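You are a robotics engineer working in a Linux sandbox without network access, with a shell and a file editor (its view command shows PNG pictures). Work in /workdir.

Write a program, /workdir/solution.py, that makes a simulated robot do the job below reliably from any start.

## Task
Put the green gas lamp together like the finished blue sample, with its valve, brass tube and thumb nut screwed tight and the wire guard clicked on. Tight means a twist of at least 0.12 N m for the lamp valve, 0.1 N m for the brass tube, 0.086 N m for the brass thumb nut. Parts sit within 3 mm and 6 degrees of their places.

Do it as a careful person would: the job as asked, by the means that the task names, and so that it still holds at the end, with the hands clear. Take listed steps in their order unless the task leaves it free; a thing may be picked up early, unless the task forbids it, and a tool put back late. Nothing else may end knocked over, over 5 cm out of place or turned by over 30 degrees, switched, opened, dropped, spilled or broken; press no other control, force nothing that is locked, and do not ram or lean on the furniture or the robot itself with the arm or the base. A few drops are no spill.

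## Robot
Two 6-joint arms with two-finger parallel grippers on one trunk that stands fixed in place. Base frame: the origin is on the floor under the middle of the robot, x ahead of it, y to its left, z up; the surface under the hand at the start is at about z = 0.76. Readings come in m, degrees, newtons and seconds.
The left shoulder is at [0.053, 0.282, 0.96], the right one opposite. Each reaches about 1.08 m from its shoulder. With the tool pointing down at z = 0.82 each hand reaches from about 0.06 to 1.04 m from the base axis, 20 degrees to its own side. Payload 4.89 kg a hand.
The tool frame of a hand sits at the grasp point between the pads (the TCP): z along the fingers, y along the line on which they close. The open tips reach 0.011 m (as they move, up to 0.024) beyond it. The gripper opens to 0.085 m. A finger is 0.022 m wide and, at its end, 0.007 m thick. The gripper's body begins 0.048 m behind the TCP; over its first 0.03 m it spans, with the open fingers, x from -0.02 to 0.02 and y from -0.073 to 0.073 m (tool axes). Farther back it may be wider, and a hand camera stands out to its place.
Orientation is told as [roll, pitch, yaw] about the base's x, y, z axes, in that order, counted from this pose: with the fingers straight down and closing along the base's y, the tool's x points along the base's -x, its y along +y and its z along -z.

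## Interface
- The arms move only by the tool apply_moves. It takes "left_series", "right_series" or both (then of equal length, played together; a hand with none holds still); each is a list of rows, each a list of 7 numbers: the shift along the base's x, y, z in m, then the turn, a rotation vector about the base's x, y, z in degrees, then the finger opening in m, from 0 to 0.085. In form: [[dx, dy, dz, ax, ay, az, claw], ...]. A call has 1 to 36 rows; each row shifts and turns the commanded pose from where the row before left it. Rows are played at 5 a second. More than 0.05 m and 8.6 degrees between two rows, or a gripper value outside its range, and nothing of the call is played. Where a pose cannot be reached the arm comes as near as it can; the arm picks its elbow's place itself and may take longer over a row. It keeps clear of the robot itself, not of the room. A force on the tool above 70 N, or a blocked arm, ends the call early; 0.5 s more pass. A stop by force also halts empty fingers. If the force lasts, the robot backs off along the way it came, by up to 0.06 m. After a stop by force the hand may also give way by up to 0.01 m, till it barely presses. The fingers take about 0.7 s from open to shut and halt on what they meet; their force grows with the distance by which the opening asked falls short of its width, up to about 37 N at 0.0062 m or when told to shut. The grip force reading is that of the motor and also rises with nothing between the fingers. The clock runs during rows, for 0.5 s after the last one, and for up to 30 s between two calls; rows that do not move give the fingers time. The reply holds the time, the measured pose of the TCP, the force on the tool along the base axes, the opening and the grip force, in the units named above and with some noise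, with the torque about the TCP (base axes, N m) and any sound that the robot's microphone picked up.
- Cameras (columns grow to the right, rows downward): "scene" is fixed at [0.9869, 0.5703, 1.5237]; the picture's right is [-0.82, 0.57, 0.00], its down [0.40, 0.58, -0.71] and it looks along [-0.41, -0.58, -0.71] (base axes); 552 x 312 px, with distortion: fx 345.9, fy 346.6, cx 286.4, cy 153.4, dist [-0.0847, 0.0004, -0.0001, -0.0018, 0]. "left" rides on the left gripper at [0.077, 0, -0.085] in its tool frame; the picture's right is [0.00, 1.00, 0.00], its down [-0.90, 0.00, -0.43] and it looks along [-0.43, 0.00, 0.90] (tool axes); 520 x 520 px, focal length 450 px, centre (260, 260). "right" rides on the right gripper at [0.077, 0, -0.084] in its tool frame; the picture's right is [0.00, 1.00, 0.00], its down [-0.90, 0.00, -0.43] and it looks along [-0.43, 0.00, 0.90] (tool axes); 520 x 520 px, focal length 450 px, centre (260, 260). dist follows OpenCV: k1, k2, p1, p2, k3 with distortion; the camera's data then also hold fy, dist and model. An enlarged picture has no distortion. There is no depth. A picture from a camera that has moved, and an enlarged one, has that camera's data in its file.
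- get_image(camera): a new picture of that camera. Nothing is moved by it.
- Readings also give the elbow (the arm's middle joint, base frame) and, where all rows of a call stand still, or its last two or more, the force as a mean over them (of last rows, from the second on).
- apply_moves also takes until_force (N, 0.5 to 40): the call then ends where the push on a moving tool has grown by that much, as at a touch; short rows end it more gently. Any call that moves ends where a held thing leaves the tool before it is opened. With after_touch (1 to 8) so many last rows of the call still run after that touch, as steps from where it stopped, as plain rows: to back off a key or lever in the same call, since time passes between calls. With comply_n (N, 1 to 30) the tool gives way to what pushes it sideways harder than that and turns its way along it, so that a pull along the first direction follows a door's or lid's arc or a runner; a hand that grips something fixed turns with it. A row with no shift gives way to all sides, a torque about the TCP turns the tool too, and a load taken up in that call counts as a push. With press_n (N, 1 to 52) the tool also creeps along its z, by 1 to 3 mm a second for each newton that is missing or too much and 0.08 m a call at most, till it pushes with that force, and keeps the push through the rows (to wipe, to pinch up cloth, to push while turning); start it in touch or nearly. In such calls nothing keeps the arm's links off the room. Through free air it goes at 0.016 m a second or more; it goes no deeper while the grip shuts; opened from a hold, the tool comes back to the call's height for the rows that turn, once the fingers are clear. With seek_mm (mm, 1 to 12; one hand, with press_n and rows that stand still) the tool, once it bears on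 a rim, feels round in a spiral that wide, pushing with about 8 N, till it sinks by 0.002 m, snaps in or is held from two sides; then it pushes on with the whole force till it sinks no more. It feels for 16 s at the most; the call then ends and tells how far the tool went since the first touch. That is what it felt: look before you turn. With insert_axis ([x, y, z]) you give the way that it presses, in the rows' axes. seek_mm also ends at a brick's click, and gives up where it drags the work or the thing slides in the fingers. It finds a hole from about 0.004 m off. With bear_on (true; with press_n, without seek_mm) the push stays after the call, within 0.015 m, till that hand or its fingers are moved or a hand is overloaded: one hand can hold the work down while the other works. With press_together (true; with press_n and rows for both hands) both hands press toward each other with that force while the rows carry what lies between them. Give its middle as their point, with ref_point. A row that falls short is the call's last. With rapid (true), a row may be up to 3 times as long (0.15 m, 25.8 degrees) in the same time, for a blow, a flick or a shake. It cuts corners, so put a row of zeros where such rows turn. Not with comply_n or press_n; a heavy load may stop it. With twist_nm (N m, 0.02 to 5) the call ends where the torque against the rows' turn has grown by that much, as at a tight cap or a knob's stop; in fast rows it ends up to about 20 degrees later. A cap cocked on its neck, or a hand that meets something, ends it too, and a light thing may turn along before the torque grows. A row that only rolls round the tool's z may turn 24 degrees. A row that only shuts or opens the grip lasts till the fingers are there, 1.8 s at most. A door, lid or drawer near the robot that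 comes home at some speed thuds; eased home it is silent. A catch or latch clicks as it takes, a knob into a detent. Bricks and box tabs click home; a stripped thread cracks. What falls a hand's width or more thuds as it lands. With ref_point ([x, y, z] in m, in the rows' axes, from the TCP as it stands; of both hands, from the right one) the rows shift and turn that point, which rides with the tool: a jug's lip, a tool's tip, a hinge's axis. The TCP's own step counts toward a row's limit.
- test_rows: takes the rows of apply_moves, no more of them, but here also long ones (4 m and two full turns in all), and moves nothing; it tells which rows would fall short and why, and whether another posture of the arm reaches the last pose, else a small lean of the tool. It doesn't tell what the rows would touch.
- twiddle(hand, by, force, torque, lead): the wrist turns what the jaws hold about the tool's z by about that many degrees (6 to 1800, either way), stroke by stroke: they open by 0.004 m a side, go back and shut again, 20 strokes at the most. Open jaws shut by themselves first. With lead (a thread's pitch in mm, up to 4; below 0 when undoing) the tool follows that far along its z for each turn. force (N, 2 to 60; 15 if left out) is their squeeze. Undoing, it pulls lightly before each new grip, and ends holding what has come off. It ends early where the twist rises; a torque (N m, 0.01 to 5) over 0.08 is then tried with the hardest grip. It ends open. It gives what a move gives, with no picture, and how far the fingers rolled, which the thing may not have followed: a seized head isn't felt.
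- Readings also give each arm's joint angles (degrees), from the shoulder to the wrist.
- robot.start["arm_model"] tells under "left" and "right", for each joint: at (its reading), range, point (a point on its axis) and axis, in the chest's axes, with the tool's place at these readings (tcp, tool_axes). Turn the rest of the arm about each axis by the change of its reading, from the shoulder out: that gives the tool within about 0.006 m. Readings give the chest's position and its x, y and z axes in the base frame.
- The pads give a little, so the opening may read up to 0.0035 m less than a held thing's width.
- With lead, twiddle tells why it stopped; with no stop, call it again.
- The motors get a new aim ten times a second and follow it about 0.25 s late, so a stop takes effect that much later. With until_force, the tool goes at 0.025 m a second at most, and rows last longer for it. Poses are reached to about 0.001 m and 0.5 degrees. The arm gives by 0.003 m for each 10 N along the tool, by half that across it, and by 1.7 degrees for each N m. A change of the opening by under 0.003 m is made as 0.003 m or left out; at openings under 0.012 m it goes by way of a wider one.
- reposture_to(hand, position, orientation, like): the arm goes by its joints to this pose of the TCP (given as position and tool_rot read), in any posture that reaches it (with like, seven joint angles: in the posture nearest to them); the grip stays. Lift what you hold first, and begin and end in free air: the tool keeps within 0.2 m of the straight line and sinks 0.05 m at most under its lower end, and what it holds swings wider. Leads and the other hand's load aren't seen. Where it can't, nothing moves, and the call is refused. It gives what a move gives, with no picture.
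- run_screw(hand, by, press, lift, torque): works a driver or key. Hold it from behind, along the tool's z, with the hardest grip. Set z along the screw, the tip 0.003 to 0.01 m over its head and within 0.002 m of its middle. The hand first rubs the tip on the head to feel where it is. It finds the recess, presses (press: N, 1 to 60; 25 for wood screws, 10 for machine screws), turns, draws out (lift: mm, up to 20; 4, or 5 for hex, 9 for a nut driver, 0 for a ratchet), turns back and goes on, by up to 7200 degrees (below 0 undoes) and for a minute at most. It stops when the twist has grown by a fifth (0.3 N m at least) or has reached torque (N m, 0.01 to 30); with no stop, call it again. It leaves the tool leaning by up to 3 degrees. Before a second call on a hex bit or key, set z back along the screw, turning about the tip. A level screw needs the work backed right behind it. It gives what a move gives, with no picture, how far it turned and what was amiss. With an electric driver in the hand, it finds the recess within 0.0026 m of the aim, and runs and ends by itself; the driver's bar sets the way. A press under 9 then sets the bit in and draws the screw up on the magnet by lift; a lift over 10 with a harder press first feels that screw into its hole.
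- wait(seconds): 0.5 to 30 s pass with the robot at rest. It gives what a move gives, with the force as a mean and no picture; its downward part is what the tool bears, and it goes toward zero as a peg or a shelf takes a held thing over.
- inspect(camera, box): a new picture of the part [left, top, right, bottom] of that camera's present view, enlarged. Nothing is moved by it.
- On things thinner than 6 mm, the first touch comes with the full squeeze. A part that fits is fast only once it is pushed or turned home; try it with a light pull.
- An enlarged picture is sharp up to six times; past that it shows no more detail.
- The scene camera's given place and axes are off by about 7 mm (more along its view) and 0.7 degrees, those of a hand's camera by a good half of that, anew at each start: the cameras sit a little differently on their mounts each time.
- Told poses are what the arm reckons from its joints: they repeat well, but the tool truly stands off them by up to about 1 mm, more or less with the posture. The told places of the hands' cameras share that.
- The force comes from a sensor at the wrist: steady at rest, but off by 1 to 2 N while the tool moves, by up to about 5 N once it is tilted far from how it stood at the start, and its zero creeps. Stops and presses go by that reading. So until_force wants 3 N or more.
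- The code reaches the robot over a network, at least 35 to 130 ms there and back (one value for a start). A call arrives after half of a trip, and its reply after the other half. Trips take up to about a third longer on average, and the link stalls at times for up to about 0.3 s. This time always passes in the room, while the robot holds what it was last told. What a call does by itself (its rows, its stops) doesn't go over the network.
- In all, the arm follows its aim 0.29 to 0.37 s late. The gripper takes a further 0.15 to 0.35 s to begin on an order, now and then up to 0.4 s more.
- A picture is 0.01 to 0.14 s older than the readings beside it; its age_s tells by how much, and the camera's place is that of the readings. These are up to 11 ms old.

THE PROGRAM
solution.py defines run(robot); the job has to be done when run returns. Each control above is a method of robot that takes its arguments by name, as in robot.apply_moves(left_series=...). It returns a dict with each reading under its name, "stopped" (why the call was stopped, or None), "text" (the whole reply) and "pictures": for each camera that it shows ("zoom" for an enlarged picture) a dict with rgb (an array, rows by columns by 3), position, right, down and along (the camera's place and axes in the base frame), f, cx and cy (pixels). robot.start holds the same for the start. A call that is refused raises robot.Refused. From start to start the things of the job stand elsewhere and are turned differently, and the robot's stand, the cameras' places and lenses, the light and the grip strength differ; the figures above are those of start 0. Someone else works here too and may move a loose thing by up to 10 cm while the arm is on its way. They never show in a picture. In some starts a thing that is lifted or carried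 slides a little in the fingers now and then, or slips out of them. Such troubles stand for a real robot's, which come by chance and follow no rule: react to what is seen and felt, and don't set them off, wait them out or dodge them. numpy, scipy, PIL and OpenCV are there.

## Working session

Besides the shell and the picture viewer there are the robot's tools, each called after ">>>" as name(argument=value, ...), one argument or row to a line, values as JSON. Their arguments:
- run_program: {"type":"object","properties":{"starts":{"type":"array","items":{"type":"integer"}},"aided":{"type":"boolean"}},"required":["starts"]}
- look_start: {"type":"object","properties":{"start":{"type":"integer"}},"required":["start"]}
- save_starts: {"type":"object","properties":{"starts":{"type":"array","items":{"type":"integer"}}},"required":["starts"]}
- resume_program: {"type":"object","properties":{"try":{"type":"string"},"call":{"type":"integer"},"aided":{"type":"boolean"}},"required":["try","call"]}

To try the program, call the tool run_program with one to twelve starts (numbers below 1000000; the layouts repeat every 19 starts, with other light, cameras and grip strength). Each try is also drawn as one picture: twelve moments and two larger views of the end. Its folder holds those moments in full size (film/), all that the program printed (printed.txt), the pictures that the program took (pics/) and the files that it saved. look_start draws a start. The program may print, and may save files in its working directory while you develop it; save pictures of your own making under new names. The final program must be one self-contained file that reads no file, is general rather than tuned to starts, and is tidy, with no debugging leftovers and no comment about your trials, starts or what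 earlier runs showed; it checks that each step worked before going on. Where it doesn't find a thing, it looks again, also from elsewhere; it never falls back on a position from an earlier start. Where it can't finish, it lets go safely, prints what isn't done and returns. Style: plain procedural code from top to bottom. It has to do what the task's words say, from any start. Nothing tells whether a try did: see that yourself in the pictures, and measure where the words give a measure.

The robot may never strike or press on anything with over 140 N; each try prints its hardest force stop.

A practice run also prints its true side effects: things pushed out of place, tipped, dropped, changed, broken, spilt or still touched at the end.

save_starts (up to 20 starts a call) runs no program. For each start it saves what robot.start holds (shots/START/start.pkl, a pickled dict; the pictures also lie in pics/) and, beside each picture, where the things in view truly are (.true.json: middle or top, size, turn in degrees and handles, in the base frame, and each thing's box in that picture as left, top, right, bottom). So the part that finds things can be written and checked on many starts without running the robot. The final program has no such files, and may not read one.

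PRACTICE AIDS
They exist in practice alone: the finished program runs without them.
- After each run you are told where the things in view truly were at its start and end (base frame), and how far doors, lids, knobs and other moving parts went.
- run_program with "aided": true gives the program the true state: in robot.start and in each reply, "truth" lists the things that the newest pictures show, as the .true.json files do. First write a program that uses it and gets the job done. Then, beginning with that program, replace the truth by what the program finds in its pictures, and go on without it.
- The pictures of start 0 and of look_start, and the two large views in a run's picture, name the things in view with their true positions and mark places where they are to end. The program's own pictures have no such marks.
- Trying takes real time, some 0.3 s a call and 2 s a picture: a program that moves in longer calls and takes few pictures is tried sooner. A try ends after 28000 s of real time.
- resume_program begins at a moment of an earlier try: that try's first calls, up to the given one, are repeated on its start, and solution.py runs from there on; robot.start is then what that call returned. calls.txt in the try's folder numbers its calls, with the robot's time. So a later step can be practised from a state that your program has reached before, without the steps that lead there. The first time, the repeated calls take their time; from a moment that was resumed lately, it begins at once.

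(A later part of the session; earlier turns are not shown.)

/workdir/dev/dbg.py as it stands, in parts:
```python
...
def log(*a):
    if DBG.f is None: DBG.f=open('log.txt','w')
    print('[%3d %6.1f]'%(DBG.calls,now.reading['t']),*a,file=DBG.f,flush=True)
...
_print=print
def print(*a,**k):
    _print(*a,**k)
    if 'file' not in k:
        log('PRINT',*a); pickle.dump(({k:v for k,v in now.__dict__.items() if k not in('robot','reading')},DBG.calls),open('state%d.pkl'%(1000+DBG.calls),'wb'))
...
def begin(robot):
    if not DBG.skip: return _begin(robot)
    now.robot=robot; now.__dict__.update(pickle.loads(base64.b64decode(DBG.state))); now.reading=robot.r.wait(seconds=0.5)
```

```bash
cd /workdir && awk -F'[][]' '{split($2,a," "); if (a[1]>=575 && a[1]<=695) print}' runs/054_start88/log.txt | cut -c1-210
```

```text
[575 1397.5]      apply_moves r {'twist_nm': 0.08} [0.7304, -0.0418, 1.0291] yaw -80.0 F [-0.3, 0.2, 0.6] T [-0.03, -0.04, 0.04] w 0.0216 
[580 1411.0]      apply_moves r {'twist_nm': 0.08} [0.7306, -0.0421, 1.029] yaw 168.6 F [-0.3, 0.4, 0.5] T [-0.07, -0.01, -0.11] w 0.0216 stopped in row 6 (right hand): the torque grew by the amount asked; the 
[581 1412.8]      apply_moves r {'press_n': 5} [0.7306, -0.0421, 1.029] yaw 164.2 F [-0.2, -0.1, 4.3] T [-0.03, 0.01, 0.15] w 0.0216 
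[582 1414.5]      apply_moves r {'press_n': 5} [0.7305, -0.0421, 1.029] yaw 159.5 F [-0.5, -0.5, 5.7] T [0.02, -0.01, 0.18] w 0.022 
[583 1416.2]      apply_moves r {'press_n': 1} [0.7306, -0.0421, 1.029] yaw 159.4 F [-0.5, -0.4, 0.2] T [0.06, -0.11, 0.11] w 0.022 
[583 1417.7]   turn_tight -> 0.170 zero 0.010 proud 0.0
[586 1421.0]    o099 shows_at nut True [ 0.7308 -0.042   1.0016] d [ 0.   0.3 -0.1] [-0. -1. -0.] m 0.89 0.89 0.69 0.49 cpu 0.3 true [0.731, -0.042, 1.008] tilt 0
[586 1421.0]   tighten -> cartridge -36.0 valve 44.0 holder -103.0 tube -18.0 burner 85.0 mantle 101.0 glass 83.0 guard 119.0 hood -17.0 nut 179.0
[588 1428.4]    o100 measure nut  [ 0.7304 -0.042   1.0017] d [-0.2  0.2  0. ] [-0.  0.  0.] m 0.83 0.24 0.21 cpu 0.3 true [0.731, -0.042, 1.008] tilt 0
[590 1433.8]     feel False left [0.26 0.33 0.01]
[591 1433.8]      wait -0.03 -0.01
[594 1436.8]      apply_moves r {'press_n': 3} [0.7306, -0.0421, 1.0283] yaw -17.4 F [-0.5, -0.2, 3.6] T [-0.03, -0.02, -0.16] w 0.0216 
[595 1438.6]      apply_moves r {'press_n': 3} [0.7306, -0.0421, 1.0283] yaw -14.3 F [-0.2, 0.0, 1.2] T [0.03, -0.04, -0.11] w 0.0216 
[596 1440.3]      apply_moves r {'press_n': 3} [0.7306, -0.0421, 1.0283] yaw -11.4 F [-0.3, 0.2, 3.4] T [-0.04, -0.01, -0.13] w 0.0216 
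[597 1442.0]      apply_moves r {'press_n': 3} [0.7306, -0.0421, 1.0283] yaw -8.5 F [-0.1, 0.1, 3.4] T [-0.01, -0.03, -0.09] w 0.0216 
[598 1443.6]      apply_moves r {'press_n': 3} [0.7306, -0.0421, 1.0283] yaw -5.4 F [-0.1, 0.1, 3.5] T [0.01, 0.0, -0.08] w 0.0216 
[599 1445.3]      apply_moves r {'press_n': 3} [0.7306, -0.0421, 1.0283] yaw -2.3 F [-0.1, 0.2, 3.3] T [-0.04, -0.02, -0.06] w 0.0216 
[600 1447.0]      apply_moves r {'press_n': 3} [0.7306, -0.0421, 1.0283] yaw 0.5 F [-0.1, 0.5, 3.4] T [-0.08, -0.01, -0.03] w 0.0216 
[601 1448.7]      apply_moves r {'press_n': 3} [0.7306, -0.0421, 1.0284] yaw 3.6 F [-0.1, -0.2, 3.2] T [-0.01, -0.03, 0.0] w 0.0216 
[602 1450.4]      apply_moves r {'press_n': 3} [0.7306, -0.0421, 1.0284] yaw 6.7 F [0.0, 0.2, 3.1] T [0.0, -0.01, -0.02] w 0.0216 
[603 1452.0] UNDO nut 0.15 0.10 0.12 0.08 0.07 0.05 0.02 -0.01 0.01 yaws -36/44/-18/179 -36/49/-12/-155
[604 1452.0]      apply_moves r {'press_n': 1} [0.7306, -0.0421, 1.0284] yaw 6.7 F [-0.2, 0.3, 0.7] T [0.0, -0.03, 0.0] w 0.0216 
[606 1457.0]   tighten nut cartridge -36.0 valve 49.0 holder -98.0 tube -12.0 burner 91.0 mantle 107.0 glass 89.0 guard 124.0 hood -11.0 nut -155.0
[608 1460.0]    o101 measure nut  [ 0.7305 -0.042   1.0018] d [0.1 0.  0.1] [0. 0. 0.] m 0.88 0.23 0.25 cpu 0.3 true [0.731, -0.042, 1.008] tilt 0
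[610 1465.3]     feel False left [-0.2   0.42  0.21]
[615 1471.6]      apply_moves r {'twist_nm': 0.06} [0.7309, -0.0421, 1.0285] yaw 173.0 F [-0.2, -0.3, 0.2] T [0.05, 0.01, -0.06] w 0.0216 stopped in row 4 (right hand): the torque grew by the amount asked; the 
[616 1473.6]      apply_moves r {'press_n': 5} [0.7308, -0.0421, 1.0285] yaw 168.1 F [-0.8, 0.2, 6.2] T [-0.09, 0.0, 0.07] w 0.0216 
[617 1475.3]      apply_moves r {'press_n': 5} [0.7308, -0.0421, 1.0285] yaw 163.1 F [-0.3, 0.3, 4.2] T [-0.1, 0.03, 0.12] w 0.0216 
[618 1477.0]      apply_moves r {'press_n': 5} [0.7308, -0.0421, 1.0285] yaw 158.4 F [-0.2, -0.2, 5.6] T [-0.02, 0.06, 0.16] w 0.0216 
[619 1478.7]      apply_moves r {'press_n': 1} [0.7308, -0.0421, 1.0285] yaw 158.3 F [0.1, -0.1, 0.2] T [0.02, 0.0, 0.11] w 0.0216 
[619 1480.1]   turn_tight -> 0.155 zero 0.005 proud 0.0
[622 1483.5]    o102 shows_at nut True [ 0.7306 -0.042   1.0015] d [ 0.1  0.  -0.2] [-0. -1. -0.] m 0.88 0.89 0.64 0.63 cpu 0.4 true [0.731, -0.042, 1.008] tilt 0
[622 1483.5]   tighten -> cartridge -36.0 valve 47.0 holder -100.0 tube -15.0 burner 89.0 mantle 104.0 glass 86.0 guard 122.0 hood -13.0 nut -176.0
[622 1483.5] STEP 24 straighten_mantle () real 1892
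[626 1494.3]   lean_of_mantle [0.5   0.866 0.   ] cpu 9 [0.16 0.  ] 12 11 14 8 25 28 23 34 17 0 23 0 0 12 14 16 19 0 25 0 21 22 0 7 18 10 0 11 16 11 12 0 14 11 0 15 true [0.736, -0.035, 0.95] 34
[626 1494.3]   rock_lamp [0.5   0.866 0.   ] 2 cartridge -36.0 valve 47.0 holder -100.0 tube -15.0 burner 89.0 mantle 104.0 glass 86.0 guard 122.0 hood -13.0 nut -176.0
[628 1508.9]    o103 measure nut  [ 0.7305 -0.0418  1.0018] d [-0.   0.2  0.1] [0. 0. 0.] m 0.86 0.23 0.25 cpu 0.3 true [0.731, -0.042, 1.008] tilt 0
[630 1514.3]     feel False left [-0.35 -0.37 -0.59]
[635 1523.9]   rock_lamp -> cartridge -36.0 valve 47.0 holder -100.0 tube -15.0 burner 92.0 mantle 99.0 glass 85.0 guard 122.0 hood -14.0 nut -176.0
[635 1523.9]   tighten nut cartridge -36.0 valve 47.0 holder -100.0 tube -15.0 burner 92.0 mantle 99.0 glass 85.0 guard 122.0 hood -14.0 nut -176.0
[637 1528.3]    o104 measure nut  [ 0.7304 -0.0419  1.0018] d [-0.  -0.1  0.1] [0. 0. 0.] m 0.86 0.23 0.23 cpu 0.3 true [0.731, -0.042, 1.008] tilt 0
[639 1533.6]     feel False left [ 0.59 -0.05 -0.19]
[644 1540.3]      apply_moves r {'twist_nm': 0.06} [0.7307, -0.0421, 1.0281] yaw 179.1 F [-0.6, 0.7, 0.6] T [-0.07, -0.06, -0.1] w 0.022 stopped in row 2 (right hand): the torque grew by the amount asked; the c
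[645 1541.3]      apply_moves r {'press_n': 5} [0.7307, -0.042, 1.0281] yaw 174.6 F [-0.3, 0.5, 4.6] T [-0.06, -0.03, 0.09] w 0.022 
[646 1543.0]      apply_moves r {'press_n': 5} [0.7307, -0.0421, 1.028] yaw 169.5 F [0.0, 0.3, 4.9] T [-0.02, 0.02, 0.06] w 0.0216 
[647 1544.7]      apply_moves r {'press_n': 5} [0.7306, -0.0421, 1.0279] yaw 164.6 F [-0.3, 0.4, 6.4] T [-0.03, -0.02, 0.1] w 0.0216 
[648 1546.4]      apply_moves r {'press_n': 5} [0.7307, -0.0422, 1.0278] yaw 159.6 F [-0.6, 0.1, 4.1] T [0.0, -0.07, 0.08] w 0.0216 
[649 1548.1]      apply_moves r {'press_n': 5} [0.7305, -0.0422, 1.0277] yaw 154.7 F [0.1, 0.5, 4.8] T [-0.16, 0.01, 0.15] w 0.0216 
[650 1549.8]      apply_moves r {'press_n': 1} [0.7306, -0.0422, 1.0277] yaw 154.6 F [0.2, 0.5, 0.7] T [-0.11, -0.01, 0.06] w 0.0216 
[650 1551.2]   turn_tight -> 0.155 zero -0.005 proud 0.0
[653 1554.6]    o105 shows_at nut True [ 0.7309 -0.0421  1.0014] d [ 0.4 -0.1 -0.3] [-0. -1. -0.] m 0.88 0.89 0.65 0.31 cpu 0.4 true [0.731, -0.042, 1.008] tilt 0
[653 1554.6]   tighten -> cartridge -36.0 valve 44.0 holder -111.0 tube -25.0 burner 82.0 mantle 89.0 glass 74.0 guard 111.0 hood -25.0 nut 171.0
[655 1562.0]    o106 measure nut  [ 0.7306 -0.042   1.0017] d [ 0.2 -0.  -0. ] [0. 0. 0.] m 0.88 0.25 0.24 cpu 0.3 true [0.731, -0.042, 1.008] tilt 0
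[657 1567.4]     feel False left [-0.44 -0.53  0.21]
[658 1567.4]      wait -0.02 -0.02
[661 1570.4]      apply_moves r {'press_n': 3} [0.7303, -0.0421, 1.0286] yaw -17.1 F [0.0, 1.1, 3.2] T [-0.06, -0.02, -0.08] w 0.0216 
[662 1572.2]      apply_moves r {'press_n': 3} [0.7303, -0.0421, 1.0286] yaw -13.9 F [-0.1, 1.0, 3.5] T [-0.11, -0.04, -0.1] w 0.0216 
[663 1573.9]      apply_moves r {'press_n': 3} [0.7303, -0.042, 1.0286] yaw -10.9 F [-0.3, 0.2, 3.8] T [0.0, -0.05, -0.1] w 0.0216 
[664 1575.6]      apply_moves r {'press_n': 3} [0.7303, -0.042, 1.0286] yaw -8.1 F [-0.6, 0.0, 3.6] T [0.01, -0.09, -0.09] w 0.0216 
[665 1577.2]      apply_moves r {'press_n': 3} [0.7303, -0.042, 1.0286] yaw -5.1 F [-0.1, 0.5, 3.0] T [-0.06, -0.03, -0.07] w 0.0216 
[666 1578.9]      apply_moves r {'press_n': 3} [0.7303, -0.042, 1.0286] yaw -2.0 F [-0.1, 0.4, 3.0] T [-0.04, -0.05, -0.08] w 0.0216 
[667 1580.6]      apply_moves r {'press_n': 3} [0.7303, -0.042, 1.0286] yaw 1.1 F [0.3, 0.5, 3.4] T [-0.06, 0.04, -0.04] w 0.0216 
[668 1582.3]      apply_moves r {'press_n': 3} [0.7303, -0.042, 1.0287] yaw 4.3 F [0.3, 0.4, 3.2] T [-0.06, 0.01, -0.03] w 0.0216 
[669 1584.0]      apply_moves r {'press_n': 3} [0.7303, -0.042, 1.0287] yaw 7.0 F [0.1, 0.4, 3.3] T [-0.07, -0.01, -0.03] w 0.0216 
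[670 1585.7] UNDO nut 0.06 0.08 0.08 0.07 0.05 0.06 0.02 0.01 0.01 yaws -36/44/-25/171 -36/68/1/-162
[671 1585.7]      apply_moves r {'press_n': 1} [0.7303, -0.042, 1.0287] yaw 7.0 F [0.4, 0.3, 0.5] T [-0.06, -0.01, 0.01] w 0.0216 
[673 1590.8]   tighten nut cartridge -36.0 valve 68.0 holder -85.0 tube 1.0 burner 107.0 mantle 114.0 glass 100.0 guard 137.0 hood 2.0 nut -162.0
[675 1593.8]    o107 measure nut  [ 0.7306 -0.0419  1.0017] d [-0.  0.  0.] [-0.  0.  0.] m 0.88 0.26 0.24 cpu 0.3 true [0.731, -0.042, 1.008] tilt 0
[677 1599.2]     feel False left [ 0.19  0.05 -0.59]
[682 1605.5]      apply_moves r {'twist_nm': 0.06} [0.731, -0.0421, 1.0276] yaw 179.1 F [0.2, 0.3, 0.7] T [0.0, -0.11, -0.06] w 0.0216 stopped in row 2 (right hand): the torque grew by the amount asked; the com
[683 1606.5]      apply_moves r {'press_n': 5} [0.731, -0.0421, 1.0276] yaw 174.7 F [-0.8, 0.4, 5.8] T [-0.08, -0.02, 0.06] w 0.0216 
[684 1608.2]      apply_moves r {'press_n': 5} [0.731, -0.0421, 1.0276] yaw 169.5 F [0.0, 0.3, 4.3] T [-0.07, 0.03, 0.08] w 0.0216 
[685 1609.8]      apply_moves r {'press_n': 5} [0.7309, -0.0422, 1.0276] yaw 164.7 F [-0.2, 0.1, 5.6] T [-0.06, 0.01, 0.11] w 0.0216 
[686 1611.5]      apply_moves r {'press_n': 5} [0.7309, -0.0422, 1.0275] yaw 159.5 F [0.0, 0.2, 6.2] T [-0.05, 0.0, 0.1] w 0.0216 
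[687 1613.2]      apply_moves r {'press_n': 5} [0.731, -0.0422, 1.0275] yaw 154.7 F [-0.5, -0.3, 6.2] T [-0.02, -0.03, 0.11] w 0.0216 
[688 1614.9]      apply_moves r {'press_n': 5} [0.7309, -0.0423, 1.0274] yaw 149.6 F [0.0, 0.0, 4.1] T [-0.02, 0.01, 0.12] w 0.0216 
[689 1616.6]      apply_moves r {'press_n': 5} [0.731, -0.0423, 1.0273] yaw 144.6 F [-0.3, -0.2, 4.1] T [-0.02, 0.03, 0.12] w 0.0216 
[690 1618.2]      apply_moves r {'press_n': 5} [0.7309, -0.0423, 1.0272] yaw 139.8 F [-0.5, 0.2, 3.8] T [-0.04, -0.08, 0.18] w 0.0216 
[691 1619.9]      apply_moves r {'press_n': 1} [0.731, -0.0424, 1.0272] yaw 139.7 F [-0.1, 0.3, 0.4] T [-0.03, -0.09, 0.08] w 0.0216 
[691 1621.4]   turn_tight -> 0.180 zero 0.000 proud 0.0
[694 1625.0]    o108 shows_at nut True [ 0.7307 -0.0422  1.0013] d [ 0.1 -0.3 -0.4] [-0. -0. -0.] m 0.88 0.88 0.68 0.29 cpu 0.4 true [0.731, -0.042, 1.008] tilt 0
[694 1625.0]   tighten -> cartridge -36.0 valve 44.0 holder -113.0 tube -26.0 burner 80.0 mantle 87.0 glass 72.0 guard 109.0 hood -26.0 nut 165.0
```

```bash
cd /workdir && cat > dev/tw.py <<'E'
import sys,re,glob
for d in sorted(glob.glob(sys.argv[1])):
    try: L=open(d+'/log.txt').read().split('\n')
    except: continue
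    name=None; seq=[]
    for l in L:
        m=re.search(r'\]   tighten (valve|tube|nut) ',l)
        if m: name=m.group(1); seq=[]
        if 'twist_nm' in l: seq=[]
        m=re.search(r"\{'press_n': 5\}.* T \[[^,]*, [^,]*, ([^\]]*)\]",l)
        if m: seq.append(float(m.group(1)))
        m=re.search(r'turn_tight -> (\S+) zero (\S+)',l)
        if m and (len(sys.argv)<3 or name==sys.argv[2]):
            z=float(m.group(2))
            if max(seq)-z>0.06: print(d[5:],name,' '.join('%2.0f'%(100*(s-z)) for s in seq))
E
for n in tube nut; do python3 dev/tw.py 'runs/0[345][48]_start*' $n; done | awk '{printf "%s\n",$0}' | sed 's/_start/_/' | paste - - | column -t -s$'\t' | cut -c1-170
```

```text
bash: column: command not found
```

```bash
cd /workdir && cat dev/build.py; cat > exp/noise.py <<'E'

def run(robot):
    begin(robot)
    r=robot.wait(seconds=1); _print(r['text']); _print(list(r))
    a=[robot.wait(seconds=1) for _ in range(25)]
    _print('wait',np.std([x['left_torque'] for x in a],0),np.std([x['right_torque'] for x in a],0),np.mean([x['left_torque'] for x in a],0))
    a=[robot.apply_moves(left_series=[[0,0,0,0,0,0,0.085]]*5) for _ in range(25)]
    _print(a[-1]['text'],list(a[-1]))
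    _print('still',np.std([x['left_torque'] for x in a],0),np.std([x['right_torque'] for x in a],0),np.mean([x['left_torque'] for x in a],0))
    a=[robot.apply_moves(left_series=[[0,0,0,0,0,-5,0.085]]+[[0,0,0,0,0,0,0.085]]*4) for _ in range(25)]
    _print('step',np.std([x['left_torque'] for x in a],0),[x['left_torque'][2] for x in a])
    a=[robot.apply_moves(left_series=[[0,0,0,0,0,5,0.085]]) for _ in range(25)]
    _print('quick',np.std([x['left_torque'] for x in a],0),[x['left_torque'][2] for x in a])
E
python3 dev/build.py dbg extra=exp/noise.py
```

```text
"""build.py plain | dbg [stop=K] | resume RUNDIR K [stop=K]"""
import sys,glob,pickle,base64,py_compile,os
os.chdir('/workdir'); s=''.join(open(f).read() for f in sorted(glob.glob('src/*.py'))); a=sys.argv[1:]
if a[0]!='plain':
    s+=open('dev/dbg.py').read()
    if a[0]=='resume':
        st,calls=pickle.load(open('%s/state%02d.pkl'%(a[1],int(a[2])),'rb'))
        s+='DBG.skip=%s; DBG.calls=%d; DBG.state=%r\n'%(a[2],calls,base64.b64encode(pickle.dumps(st)).decode()); print('resume at call',calls)
    for x in a:
        if x.startswith('stop='): s+='DBG.%s\n'%x
        if x.startswith('extra='): s+=open(x[6:]).read()
open('solution.py','w').write(s); py_compile.compile('solution.py',doraise=True); print(len(s.split('\n')),'lines')
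import symtable,builtins
_t=symtable.symtable(s,'s','exec'); _g={x.get_name() for x in _t.get_symbols() if x.is_assigned() or x.is_imported() or x.is_namespace()}; _used=set()
def walk(t):
    for x in t.get_symbols():
        if x.is_global() and x.is_referenced():
            _used.add(x.get_name())
            if x.get_name() not in _g and not hasattr(builtins,x.get_name()): print('UNDEFINED',x.get_name(),'in',t.get_name())
    for c in t.get_children(): walk(c)
walk(_t)
if a[0]=='plain': print('unused',_g-_used-{'run'})
2046 lines
```

>>> run_program(
  starts=[81,86],
  aided=true,
)

```text
start 81: the program ran to its end; ended at 149 s after 101 calls; force stops 0; side effects: none; picture: runs/055_start81/film.png
truly, at the start (base frame, m): green gas cartridge middle [0.755, -0.02, 0.811], turned -90.0 degrees; glass holder middle [0.647, 0.115, 0.767], turned -92.0 degrees; clay burner middle [0.628, -0.325, 0.77], turned 167.0 degrees; gas mantle middle [0.627, -0.092, 0.776], turned 33.0 degrees; lamp glass middle [0.719, 0.254, 0.799], turned 81.0 degrees; green lamp hood middle [0.75, 0.149, 0.771], turned 1.0 degrees; lamp valve middle [0.631, 0.023, 0.774], turned 64.0 degrees; brass tube middle [0.757, -0.164, 0.768], turned 51.0 degrees; wire guard middle [0.873, 0.192, 0.786], turned 67.0 degrees; brass thumb nut middle [0.718, -0.24, 0.766], turned -71.0 degrees; finished blue gas lamp middle [0.86, -0.29, 0.887], turned -90.0 degrees
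truly, at the end (base frame, m): green gas cartridge middle [0.755, -0.02, 0.811], turned -90.0 degrees; glass holder middle [0.647, 0.115, 0.767], turned -92.0 degrees; clay burner middle [0.628, -0.325, 0.77], turned 167.0 degrees; gas mantle middle [0.627, -0.092, 0.776], turned 33.0 degrees; lamp glass middle [0.719, 0.254, 0.799], turned 81.0 degrees; green lamp hood middle [0.75, 0.149, 0.771], turned 1.0 degrees; lamp valve middle [0.631, 0.023, 0.774], turned 64.0 degrees; brass tube middle [0.757, -0.164, 0.768], turned 51.0 degrees; wire guard middle [0.873, 0.192, 0.786], turned 67.0 degrees; brass thumb nut middle [0.718, -0.24, 0.766], turned -71.0 degrees; finished blue gas lamp middle [0.86, -0.29, 0.887], turned -90.0 degrees
rce: [-0.1, 0.1, 0.2]
right_mean force: [0.0, -0.02, 0.03]
right_torque: [-0.02, -0.02, 0.0]
right_grip_width: 0.0853
right_grip_force: 0.0
right_joint angles: [13.6, 4.9, 0.0, 95.9, 100.8, 90.1, 13.6]
right_elbow: [0.093, -0.405, 1.3829]
chest position: [0.0, 0.0001, 0.9601]
chest axes: [[1.0, 0.0, 0.0], [0.0, 1.0, 0.0], [0.0, 0.0, 1.0]]
['stopped', 'text', 't', 'left_position', 'left_tool_rot', 'left_ft_force', 'left_mean force', 'left_torque', 'left_grip_width', 'left_grip_force', 'left_joint angles', 'left_elbow', 'right_position', 'right_tool_rot', 'right_ft_force', 'right_mean force', 'right_torque', 'right_grip_width', 'right_grip_force', 'right_joint angles', 'right_elbow', 'chest position', 'chest axes', 'truth', 'pictures']
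wait [0.0217 0.0224 0.0049] [0.0199 0.0217 0.0057] [0.0108 0.0084 0.002 ]
t: 84.0
left_position: [0.5281, 0.1891, 1.1169]
left_tool_rot: [0.0, 0.1, 0.1]
left_ft_force: [0.0, -0.1, -0.1]
left_mean force: [0.09, -0.13, -0.16]
left_torque: [0.02, 0.0, 0.0]
left_grip_width: 0.0853
left_grip_force: 0.1
left_joint angles: [11.4, 1.8, 0.0, 91.9, 93.7, 90.0, 11.4]
left_elbow: [0.0718, 0.4101, 1.3851]
right_position: [0.5352, -0.1674, 1.0683]
right_tool_rot: [-0.1, -0.1, 0.0]
right_ft_force: [0.0, -0.1, -0.1]
right_mean force: [0.03, -0.07, 0.06]
right_torque: [0.02, 0.0, 0.0]
right_grip_width: 0.0853
right_grip_force: 0.1
right_joint angles: [13.6, 4.9, 0.0, 95.9, 100.8, 90.1, 13.6]
right_elbow: [0.093, -0.405, 1.3829]
left joints allow a turn about the tool's z of: [180.0, -160.0]
chest position: [0.0, 0.0001, 0.9601]
chest axes: [[1.0, 0.0, 0.0], [0.0, 1.0, 0.0], [0.0, 0.0, 1.0]] ['stopped', 'text', 't', 'left_position', 'left_tool_rot', 'left_ft_force', 'left_mean force', 'left_torque', 'left_grip_width', 'left_grip_force', 'left_joint angles', 'left_elbow', 'right_position', 'right_tool_rot', 'right_ft_force', 'right_mean force', 'right_torque', 'right_grip_width', 'right_grip_force', 'right_joint angles', 'right_elbow', "left joints allow a turn about the tool's z of", 'chest position', 'chest axes', 'truth', 'pictures']
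still [0.026  0.0187 0.0056] [0.0141 0.0157 0.0057] [ 0.0084  0.0104 -0.0008]
step [0.0409 0.0385 0.0063] [-0.01, 0.0, 0.01, 0.01, 0.0, 0.0, -0.01, 0.01, 0.0, 0.0, 0.0, 0.0, 0.0, 0.0, 0.01, 0.0, 0.01, 0.0, 0.0, -0.01, 0.01, 0.0, -0.01, 0.0, 0.0]
quick [0.035 0.045 0.009] [0.0, 0.02, 0.0, -0.01, 0.0, 0.01, 0.0, 0.0, 0.01, 0.01, 0.02, 0.01, 0.01, 0.0, 0.02, -0.01, 0.0, 0.01, 0.01, 0.0, 0.02, 0.0, -0.01, 0.01, 0.0]

start 86: the program ran to its end; ended at 148 s after 101 calls; force stops 0; side effects: none; picture: runs/055_start86/film.png
truly, at the start (base frame, m): green gas cartridge middle [0.785, -0.061, 0.811], turned 89.0 degrees; glass holder middle [0.611, 0.279, 0.767], turned 51.0 degrees; clay burner middle [0.694, -0.315, 0.77], turned -66.0 degrees; gas mantle middle [0.685, -0.197, 0.776], turned 121.0 degrees; lamp glass middle [0.827, 0.143, 0.799], turned -86.0 degrees; green lamp hood middle [0.799, 0.25, 0.771], turned 24.0 degrees; lamp valve middle [0.625, -0.065, 0.774], turned -142.0 degrees; brass tube middle [0.791, -0.177, 0.768], turned 89.0 degrees; wire guard middle [0.661, 0.109, 0.786], turned -104.0 degrees; brass thumb nut middle [0.719, -0.245, 0.766], turned 3.0 degrees; dial middle [0.92, 0.32, 0.808], turned to 0.0 degrees (shut 0.0, open 355.0); kitchen timer middle [0.92, 0.32, 0.777], turned -110.0 degrees
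truly, at the end (base frame, m): green gas cartridge middle [0.785, -0.061, 0.811], turned 89.0 degrees; glass holder middle [0.611, 0.279, 0.767], turned 51.0 degrees; clay burner middle [0.694, -0.315, 0.77], turned -66.0 degrees; gas mantle middle [0.685, -0.197, 0.776], turned 121.0 degrees; lamp glass middle [0.827, 0.143, 0.799], turned -86.0 degrees; green lamp hood middle [0.799, 0.25, 0.771], turned 24.0 degrees; lamp valve middle [0.625, -0.065, 0.774], turned -142.0 degrees; brass tube middle [0.791, -0.177, 0.768], turned 89.0 degrees; wire guard middle [0.661, 0.109, 0.786], turned -104.0 degrees; brass thumb nut middle [0.719, -0.245, 0.766], turned 3.0 degrees; dial middle [0.92, 0.32, 0.808], turned to 0.0 degrees (shut 0.0, open 355.0); kitchen timer middle [0.92, 0.32, 0.777], turned -110.0 degrees
truly, parts that move: dial turns from 0 (shut) to 355 (open) degrees: 0 at the start, 0 to 0 on the way, 0 at the end
t_mean force: [-0.03, 0.06, -0.03]
right_torque: [-0.03, -0.01, 0.01]
right_grip_width: 0.0852
right_grip_force: 0.1
right_joint angles: [10.6, 0.8, 0.0, 90.2, 91.0, 90.0, 10.6]
right_elbow: [0.065, -0.4122, 1.385]
chest position: [0.0001, 0.0002, 0.9599]
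chest axes: [[1.0, 0.0, 0.0], [0.0, 1.0, 0.0], [0.0, 0.0, 1.0]]
['stopped', 'text', 't', 'left_position', 'left_tool_rot', 'left_ft_force', 'left_mean force', 'left_torque', 'left_grip_width', 'left_grip_force', 'left_joint angles', 'left_elbow', 'right_position', 'right_tool_rot', 'right_ft_force', 'right_mean force', 'right_torque', 'right_grip_width', 'right_grip_force', 'right_joint angles', 'right_elbow', 'chest position', 'chest axes', 'truth', 'pictures']
wait [0.0245 0.0206 0.0057] [0.0282 0.0213 0.0032] [ 0.     0.026 -0.006]
t: 83.8
left_position: [0.5631, 0.2578, 1.0334]
left_tool_rot: [0.0, 0.0, 0.0]
left_ft_force: [0.1, 0.1, 0.0]
left_mean force: [0.14, 0.04, 0.04]
left_torque: [-0.01, 0.04, 0.0]
left_grip_width: 0.0852
left_grip_force: 0.1
left_joint angles: [3.2, 4.7, 0.0, 101.3, 106.0, 90.0, 3.2]
left_elbow: [0.0939, 0.4109, 1.3841]
right_position: [0.5251, -0.1967, 1.1361]
right_tool_rot: [0.0, 0.0, 0.0]
right_ft_force: [0.2, -0.1, 0.1]
right_mean force: [0.02, 0.15, -0.01]
right_torque: [0.01, 0.02, 0.0]
right_grip_width: 0.0852
right_grip_force: 0.0
right_joint angles: [10.6, 0.8, 0.0, 90.2, 91.0, 90.0, 10.6]
right_elbow: [0.065, -0.4122, 1.385]
left joints allow a turn about the tool's z of: [170.0, -170.0]
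chest position: [0.0001, 0.0002, 0.9599]
chest axes: [[1.0, 0.0, 0.0], [0.0, 1.0, 0.0], [0.0, 0.0, 1.0]] ['stopped', 'text', 't', 'left_position', 'left_tool_rot', 'left_ft_force', 'left_mean force', 'left_torque', 'left_grip_width', 'left_grip_force', 'left_joint angles', 'left_elbow', 'right_position', 'right_tool_rot', 'right_ft_force', 'right_mean force', 'right_torque', 'right_grip_width', 'right_grip_force', 'right_joint angles', 'right_elbow', "left joints allow a turn about the tool's z of", 'chest position', 'chest axes', 'truth', 'pictures']
still [0.0231 0.0281 0.0051] [0.0265 0.0258 0.0051] [-0.0064  0.0128 -0.0076]
step [0.0397 0.0316 0.0123] [-0.02, 0.02, 0.0, 0.0, -0.01, 0.01, -0.01, 0.01, 0.0, 0.0, 0.02, 0.01, -0.01, -0.01, 0.01, 0.01, -0.01, 0.0, 0.0, 0.02, 0.02, 0.01, 0.01, -0.01, 0.03]
quick [0.0282 0.0364 0.0152] [0.02, 0.01, 0.0, -0.01, 0.03, 0.02, 0.01, 0.0, -0.01, 0.03, 0.03, 0.01, 0.01, 0.02, 0.02, 0.04, 0.01, 0.04, -0.01, 0.02, 0.0, -0.01, 0.03, 0.01, 0.03]
```

```bash
cd /workdir && for n in tube nut; do python3 dev/tw.py 'runs/0[345][48]_start*' $n; done | sed 's/_start/_/' | paste -d'|' - - - | cut -c1-200
```

```text
038_58 tube  9 14|038_59 tube 11 14 15|038_60 tube 15
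038_61 tube 11 10 14 14 18|038_62 tube  9  9 13 18|038_63 tube 15
038_64 tube 13 15|038_65 tube 15|038_66 tube 13 15
038_67 tube 17|038_68 tube 10 12  9 16|048_69 tube 16
048_70 tube 11 14 16|048_71 tube  9  8 13 12 20|048_72 tube 13 14
048_73 tube 12 10 12 16|048_74 tube 14 11 11 18|048_75 tube 11 15
048_76 tube 11 14 14 17|048_77 tube 15|048_78 tube 13 17
048_79 tube 14 15|048_80 tube 12  9 13 15|054_81 tube 14
054_81 tube 14 16|054_82 tube 14|054_82 tube 16
054_83 tube  9 14 15|054_83 tube 10 12 16|054_84 tube 15
054_84 tube 14 14 18|054_85 tube 11 14 16|054_85 tube 15
054_86 tube 14|054_86 tube 16|054_87 tube 11 15
054_87 tube  8 14 16|054_88 tube 19|054_88 tube 14 18
038_58 nut 12 16|038_59 nut 12 16|038_60 nut 12 13 12 13 14
038_61 nut 12 17|038_62 nut 11 14 15|038_63 nut 16
038_64 nut 14|038_66 nut 14 16|038_67 nut 10 14
038_68 nut 13 12 15|048_69 nut 12 12 16|048_70 nut 12 15
048_71 nut  9  8 15|048_72 nut 11 16|048_73 nut  9 13 12 16
048_74 nut 14|048_75 nut 13 15|048_76 nut 14 15
048_77 nut 12 15|048_78 nut 12 17|048_79 nut 12 10 14 14 16
048_80 nut 10 15|054_81 nut 14 16|054_81 nut  8 12 14 16
054_82 nut 14 18|054_82 nut 12 16|054_83 nut 10 13 13 17
054_83 nut  9 13 16|054_84 nut 15|054_84 nut  9 18
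054_85 nut 12 14 18|054_85 nut 12 10 14 18|054_86 nut  9 13 12 10 16
054_86 nut  3  4  6 14 21|054_87 nut 16|054_87 nut 14 16
054_88 nut 14 17|054_88 nut  6 12 16|054_88 nut 10  6 11  8 16
054_88 nut  6  8 11 10 11 12 12 18||
```

```bash
cd /workdir && for s in 86 84 81; do grep -hE "tighten |UNDO" runs/054_start$s/log.txt | sed 's/burner.*guard/guard/' | cut -c1-170; echo; done
```

```text
[131  354.9]   tighten valve cartridge 89.0 valve -116.0
[163  453.7]   tighten -> cartridge 87.0 valve -19.0
[180  481.9] UNDO valve 0.18 0.17 0.13 0.10 0.08 0.05 0.04 0.03 0.00 yaws 87/-19 87/8
[183  486.8]   tighten valve cartridge 87.0 valve 8.0
[200  515.1]   tighten -> cartridge 87.0 valve -24.0
[268  669.4]   tighten tube cartridge 87.0 valve -24.0 holder 80.0 tube -108.0
[298  762.5]   tighten -> cartridge 87.0 valve -24.0 holder 80.0 tube -16.0
[315  790.2] UNDO tube 0.06 0.05 0.00 0.02 0.01 -0.01 0.01 0.00 0.00 yaws 87/-24/-16 87/-24/11
[318  795.3]   tighten tube cartridge 87.0 valve -24.0 holder 80.0 tube 11.0
[332  819.3]   tighten -> cartridge 87.0 valve -24.0 holder 80.0 tube -15.0
[470 1127.1]   tighten nut cartridge 87.0 valve -24.0 holder 80.0 tube -15.0 guard 105.0 hood 83.0 nut 23.0
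[524 1289.7]   tighten -> cartridge 87.0 valve -25.0 holder 78.0 tube -16.0 guard 103.0 hood 81.0 nut -39.0
[541 1320.8] UNDO nut 0.05 0.01 0.02 0.03 0.02 0.02 0.03 0.04 0.03 yaws 87/-25/-16/-39 87/-25/-11/-12
[544 1325.8]   tighten nut cartridge 87.0 valve -25.0 holder 104.0 tube -11.0 guard 129.0 hood 107.0 nut -12.0
[562 1355.1]   tighten -> cartridge 87.0 valve -27.0 holder 83.0 tube -20.0 guard 108.0 hood 86.0 nut -38.0

[137  366.1]   tighten valve cartridge 46.0 valve -130.0
[169  472.3]   tighten -> cartridge 46.0 valve -33.0
[186  501.0] UNDO valve 0.19 0.17 0.13 0.11 0.10 0.03 0.03 0.04 0.03 yaws 46/-33 46/-6
[189  506.1]   tighten valve cartridge 46.0 valve -6.0
[205  533.6]   tighten -> cartridge 46.0 valve -32.0
[257  660.7]   tighten tube cartridge 46.0 valve -32.0 holder 130.0 tube -171.0
[287  750.2]   tighten -> cartridge 46.0 valve -33.0 holder 129.0 tube -79.0
[304  778.0] UNDO tube 0.09 0.06 0.02 0.02 0.02 0.02 0.02 0.02 0.02 yaws 46/-33/-79 46/-33/-53
[307  783.3]   tighten tube cartridge 46.0 valve -33.0 holder 129.0 tube -53.0
[323  811.2]   tighten -> cartridge 45.0 valve -40.0 holder 122.0 tube -88.0
[490 1208.8]   tighten nut cartridge 45.0 valve -40.0 holder 122.0 tube -88.0 guard -120.0 hood -120.0 nut 48.0
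[545 1360.0]   tighten -> cartridge 45.0 valve -41.0 holder 121.0 tube -89.0 guard -120.0 hood -121.0 nut 2.0
[562 1387.3] UNDO nut 0.10 0.07 0.03 0.02 0.02 0.01 0.02 0.01 0.01 yaws 45/-41/-89/2 45/-41/-89/29
[565 1392.4]   tighten nut cartridge 45.0 valve -41.0 holder 121.0 tube -89.0 guard -120.0 hood -121.0 nut 29.0
[580 1418.6]   tighten -> cartridge 45.0 valve -41.0 holder 121.0 tube -89.0 guard -120.0 hood -123.0 nut 2.0

[155  454.5]   tighten valve cartridge -90.0 valve -116.0
[196  568.1]   tighten -> cartridge -90.0 valve -15.0
[213  595.4] UNDO valve 0.14 0.13 0.08 0.08 0.04 0.03 0.00 0.02 0.00 yaws -90/-15 -90/11
[216  600.4]   tighten valve cartridge -90.0 valve 11.0
[232  626.8]   tighten -> cartridge -90.0 valve -16.0
[286  759.3]   tighten tube cartridge -90.0 valve -16.0 holder -97.0 tube -85.0
[316  854.8]   tighten -> cartridge -90.0 valve -17.0 holder -98.0 tube 7.0
[333  882.2] UNDO tube 0.08 0.05 0.02 0.02 0.03 0.01 0.02 0.03 0.03 yaws -90/-17/7 -90/-17/34
[336  887.4]   tighten tube cartridge -90.0 valve -17.0 holder -97.0 tube 34.0
[351  912.8]   tighten -> cartridge -90.0 valve -21.0 holder -102.0 tube 2.0
[500 1254.7]   tighten nut cartridge -90.0 valve -21.0 holder -102.0 tube 2.0 guard 120.0 hood 73.0 nut -61.0
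[556 1407.9]   tighten -> cartridge -90.0 valve -23.0 holder -104.0 tube 0.0 guard 117.0 hood 70.0 nut -110.0
[573 1435.9] UNDO nut 0.11 0.08 0.05 0.01 0.01 0.00 0.01 0.01 0.01 yaws -90/-23/0/-110 -90/-23/0/-83
[576 1440.9]   tighten nut cartridge -90.0 valve -23.0 holder -104.0 tube 0.0 guard 117.0 hood 71.0 nut -83.0
[593 1470.3]   tighten -> cartridge -90.0 valve -25.0 holder -107.0 tube -2.0 guard 115.0 hood 68.0 nut -114.0
```

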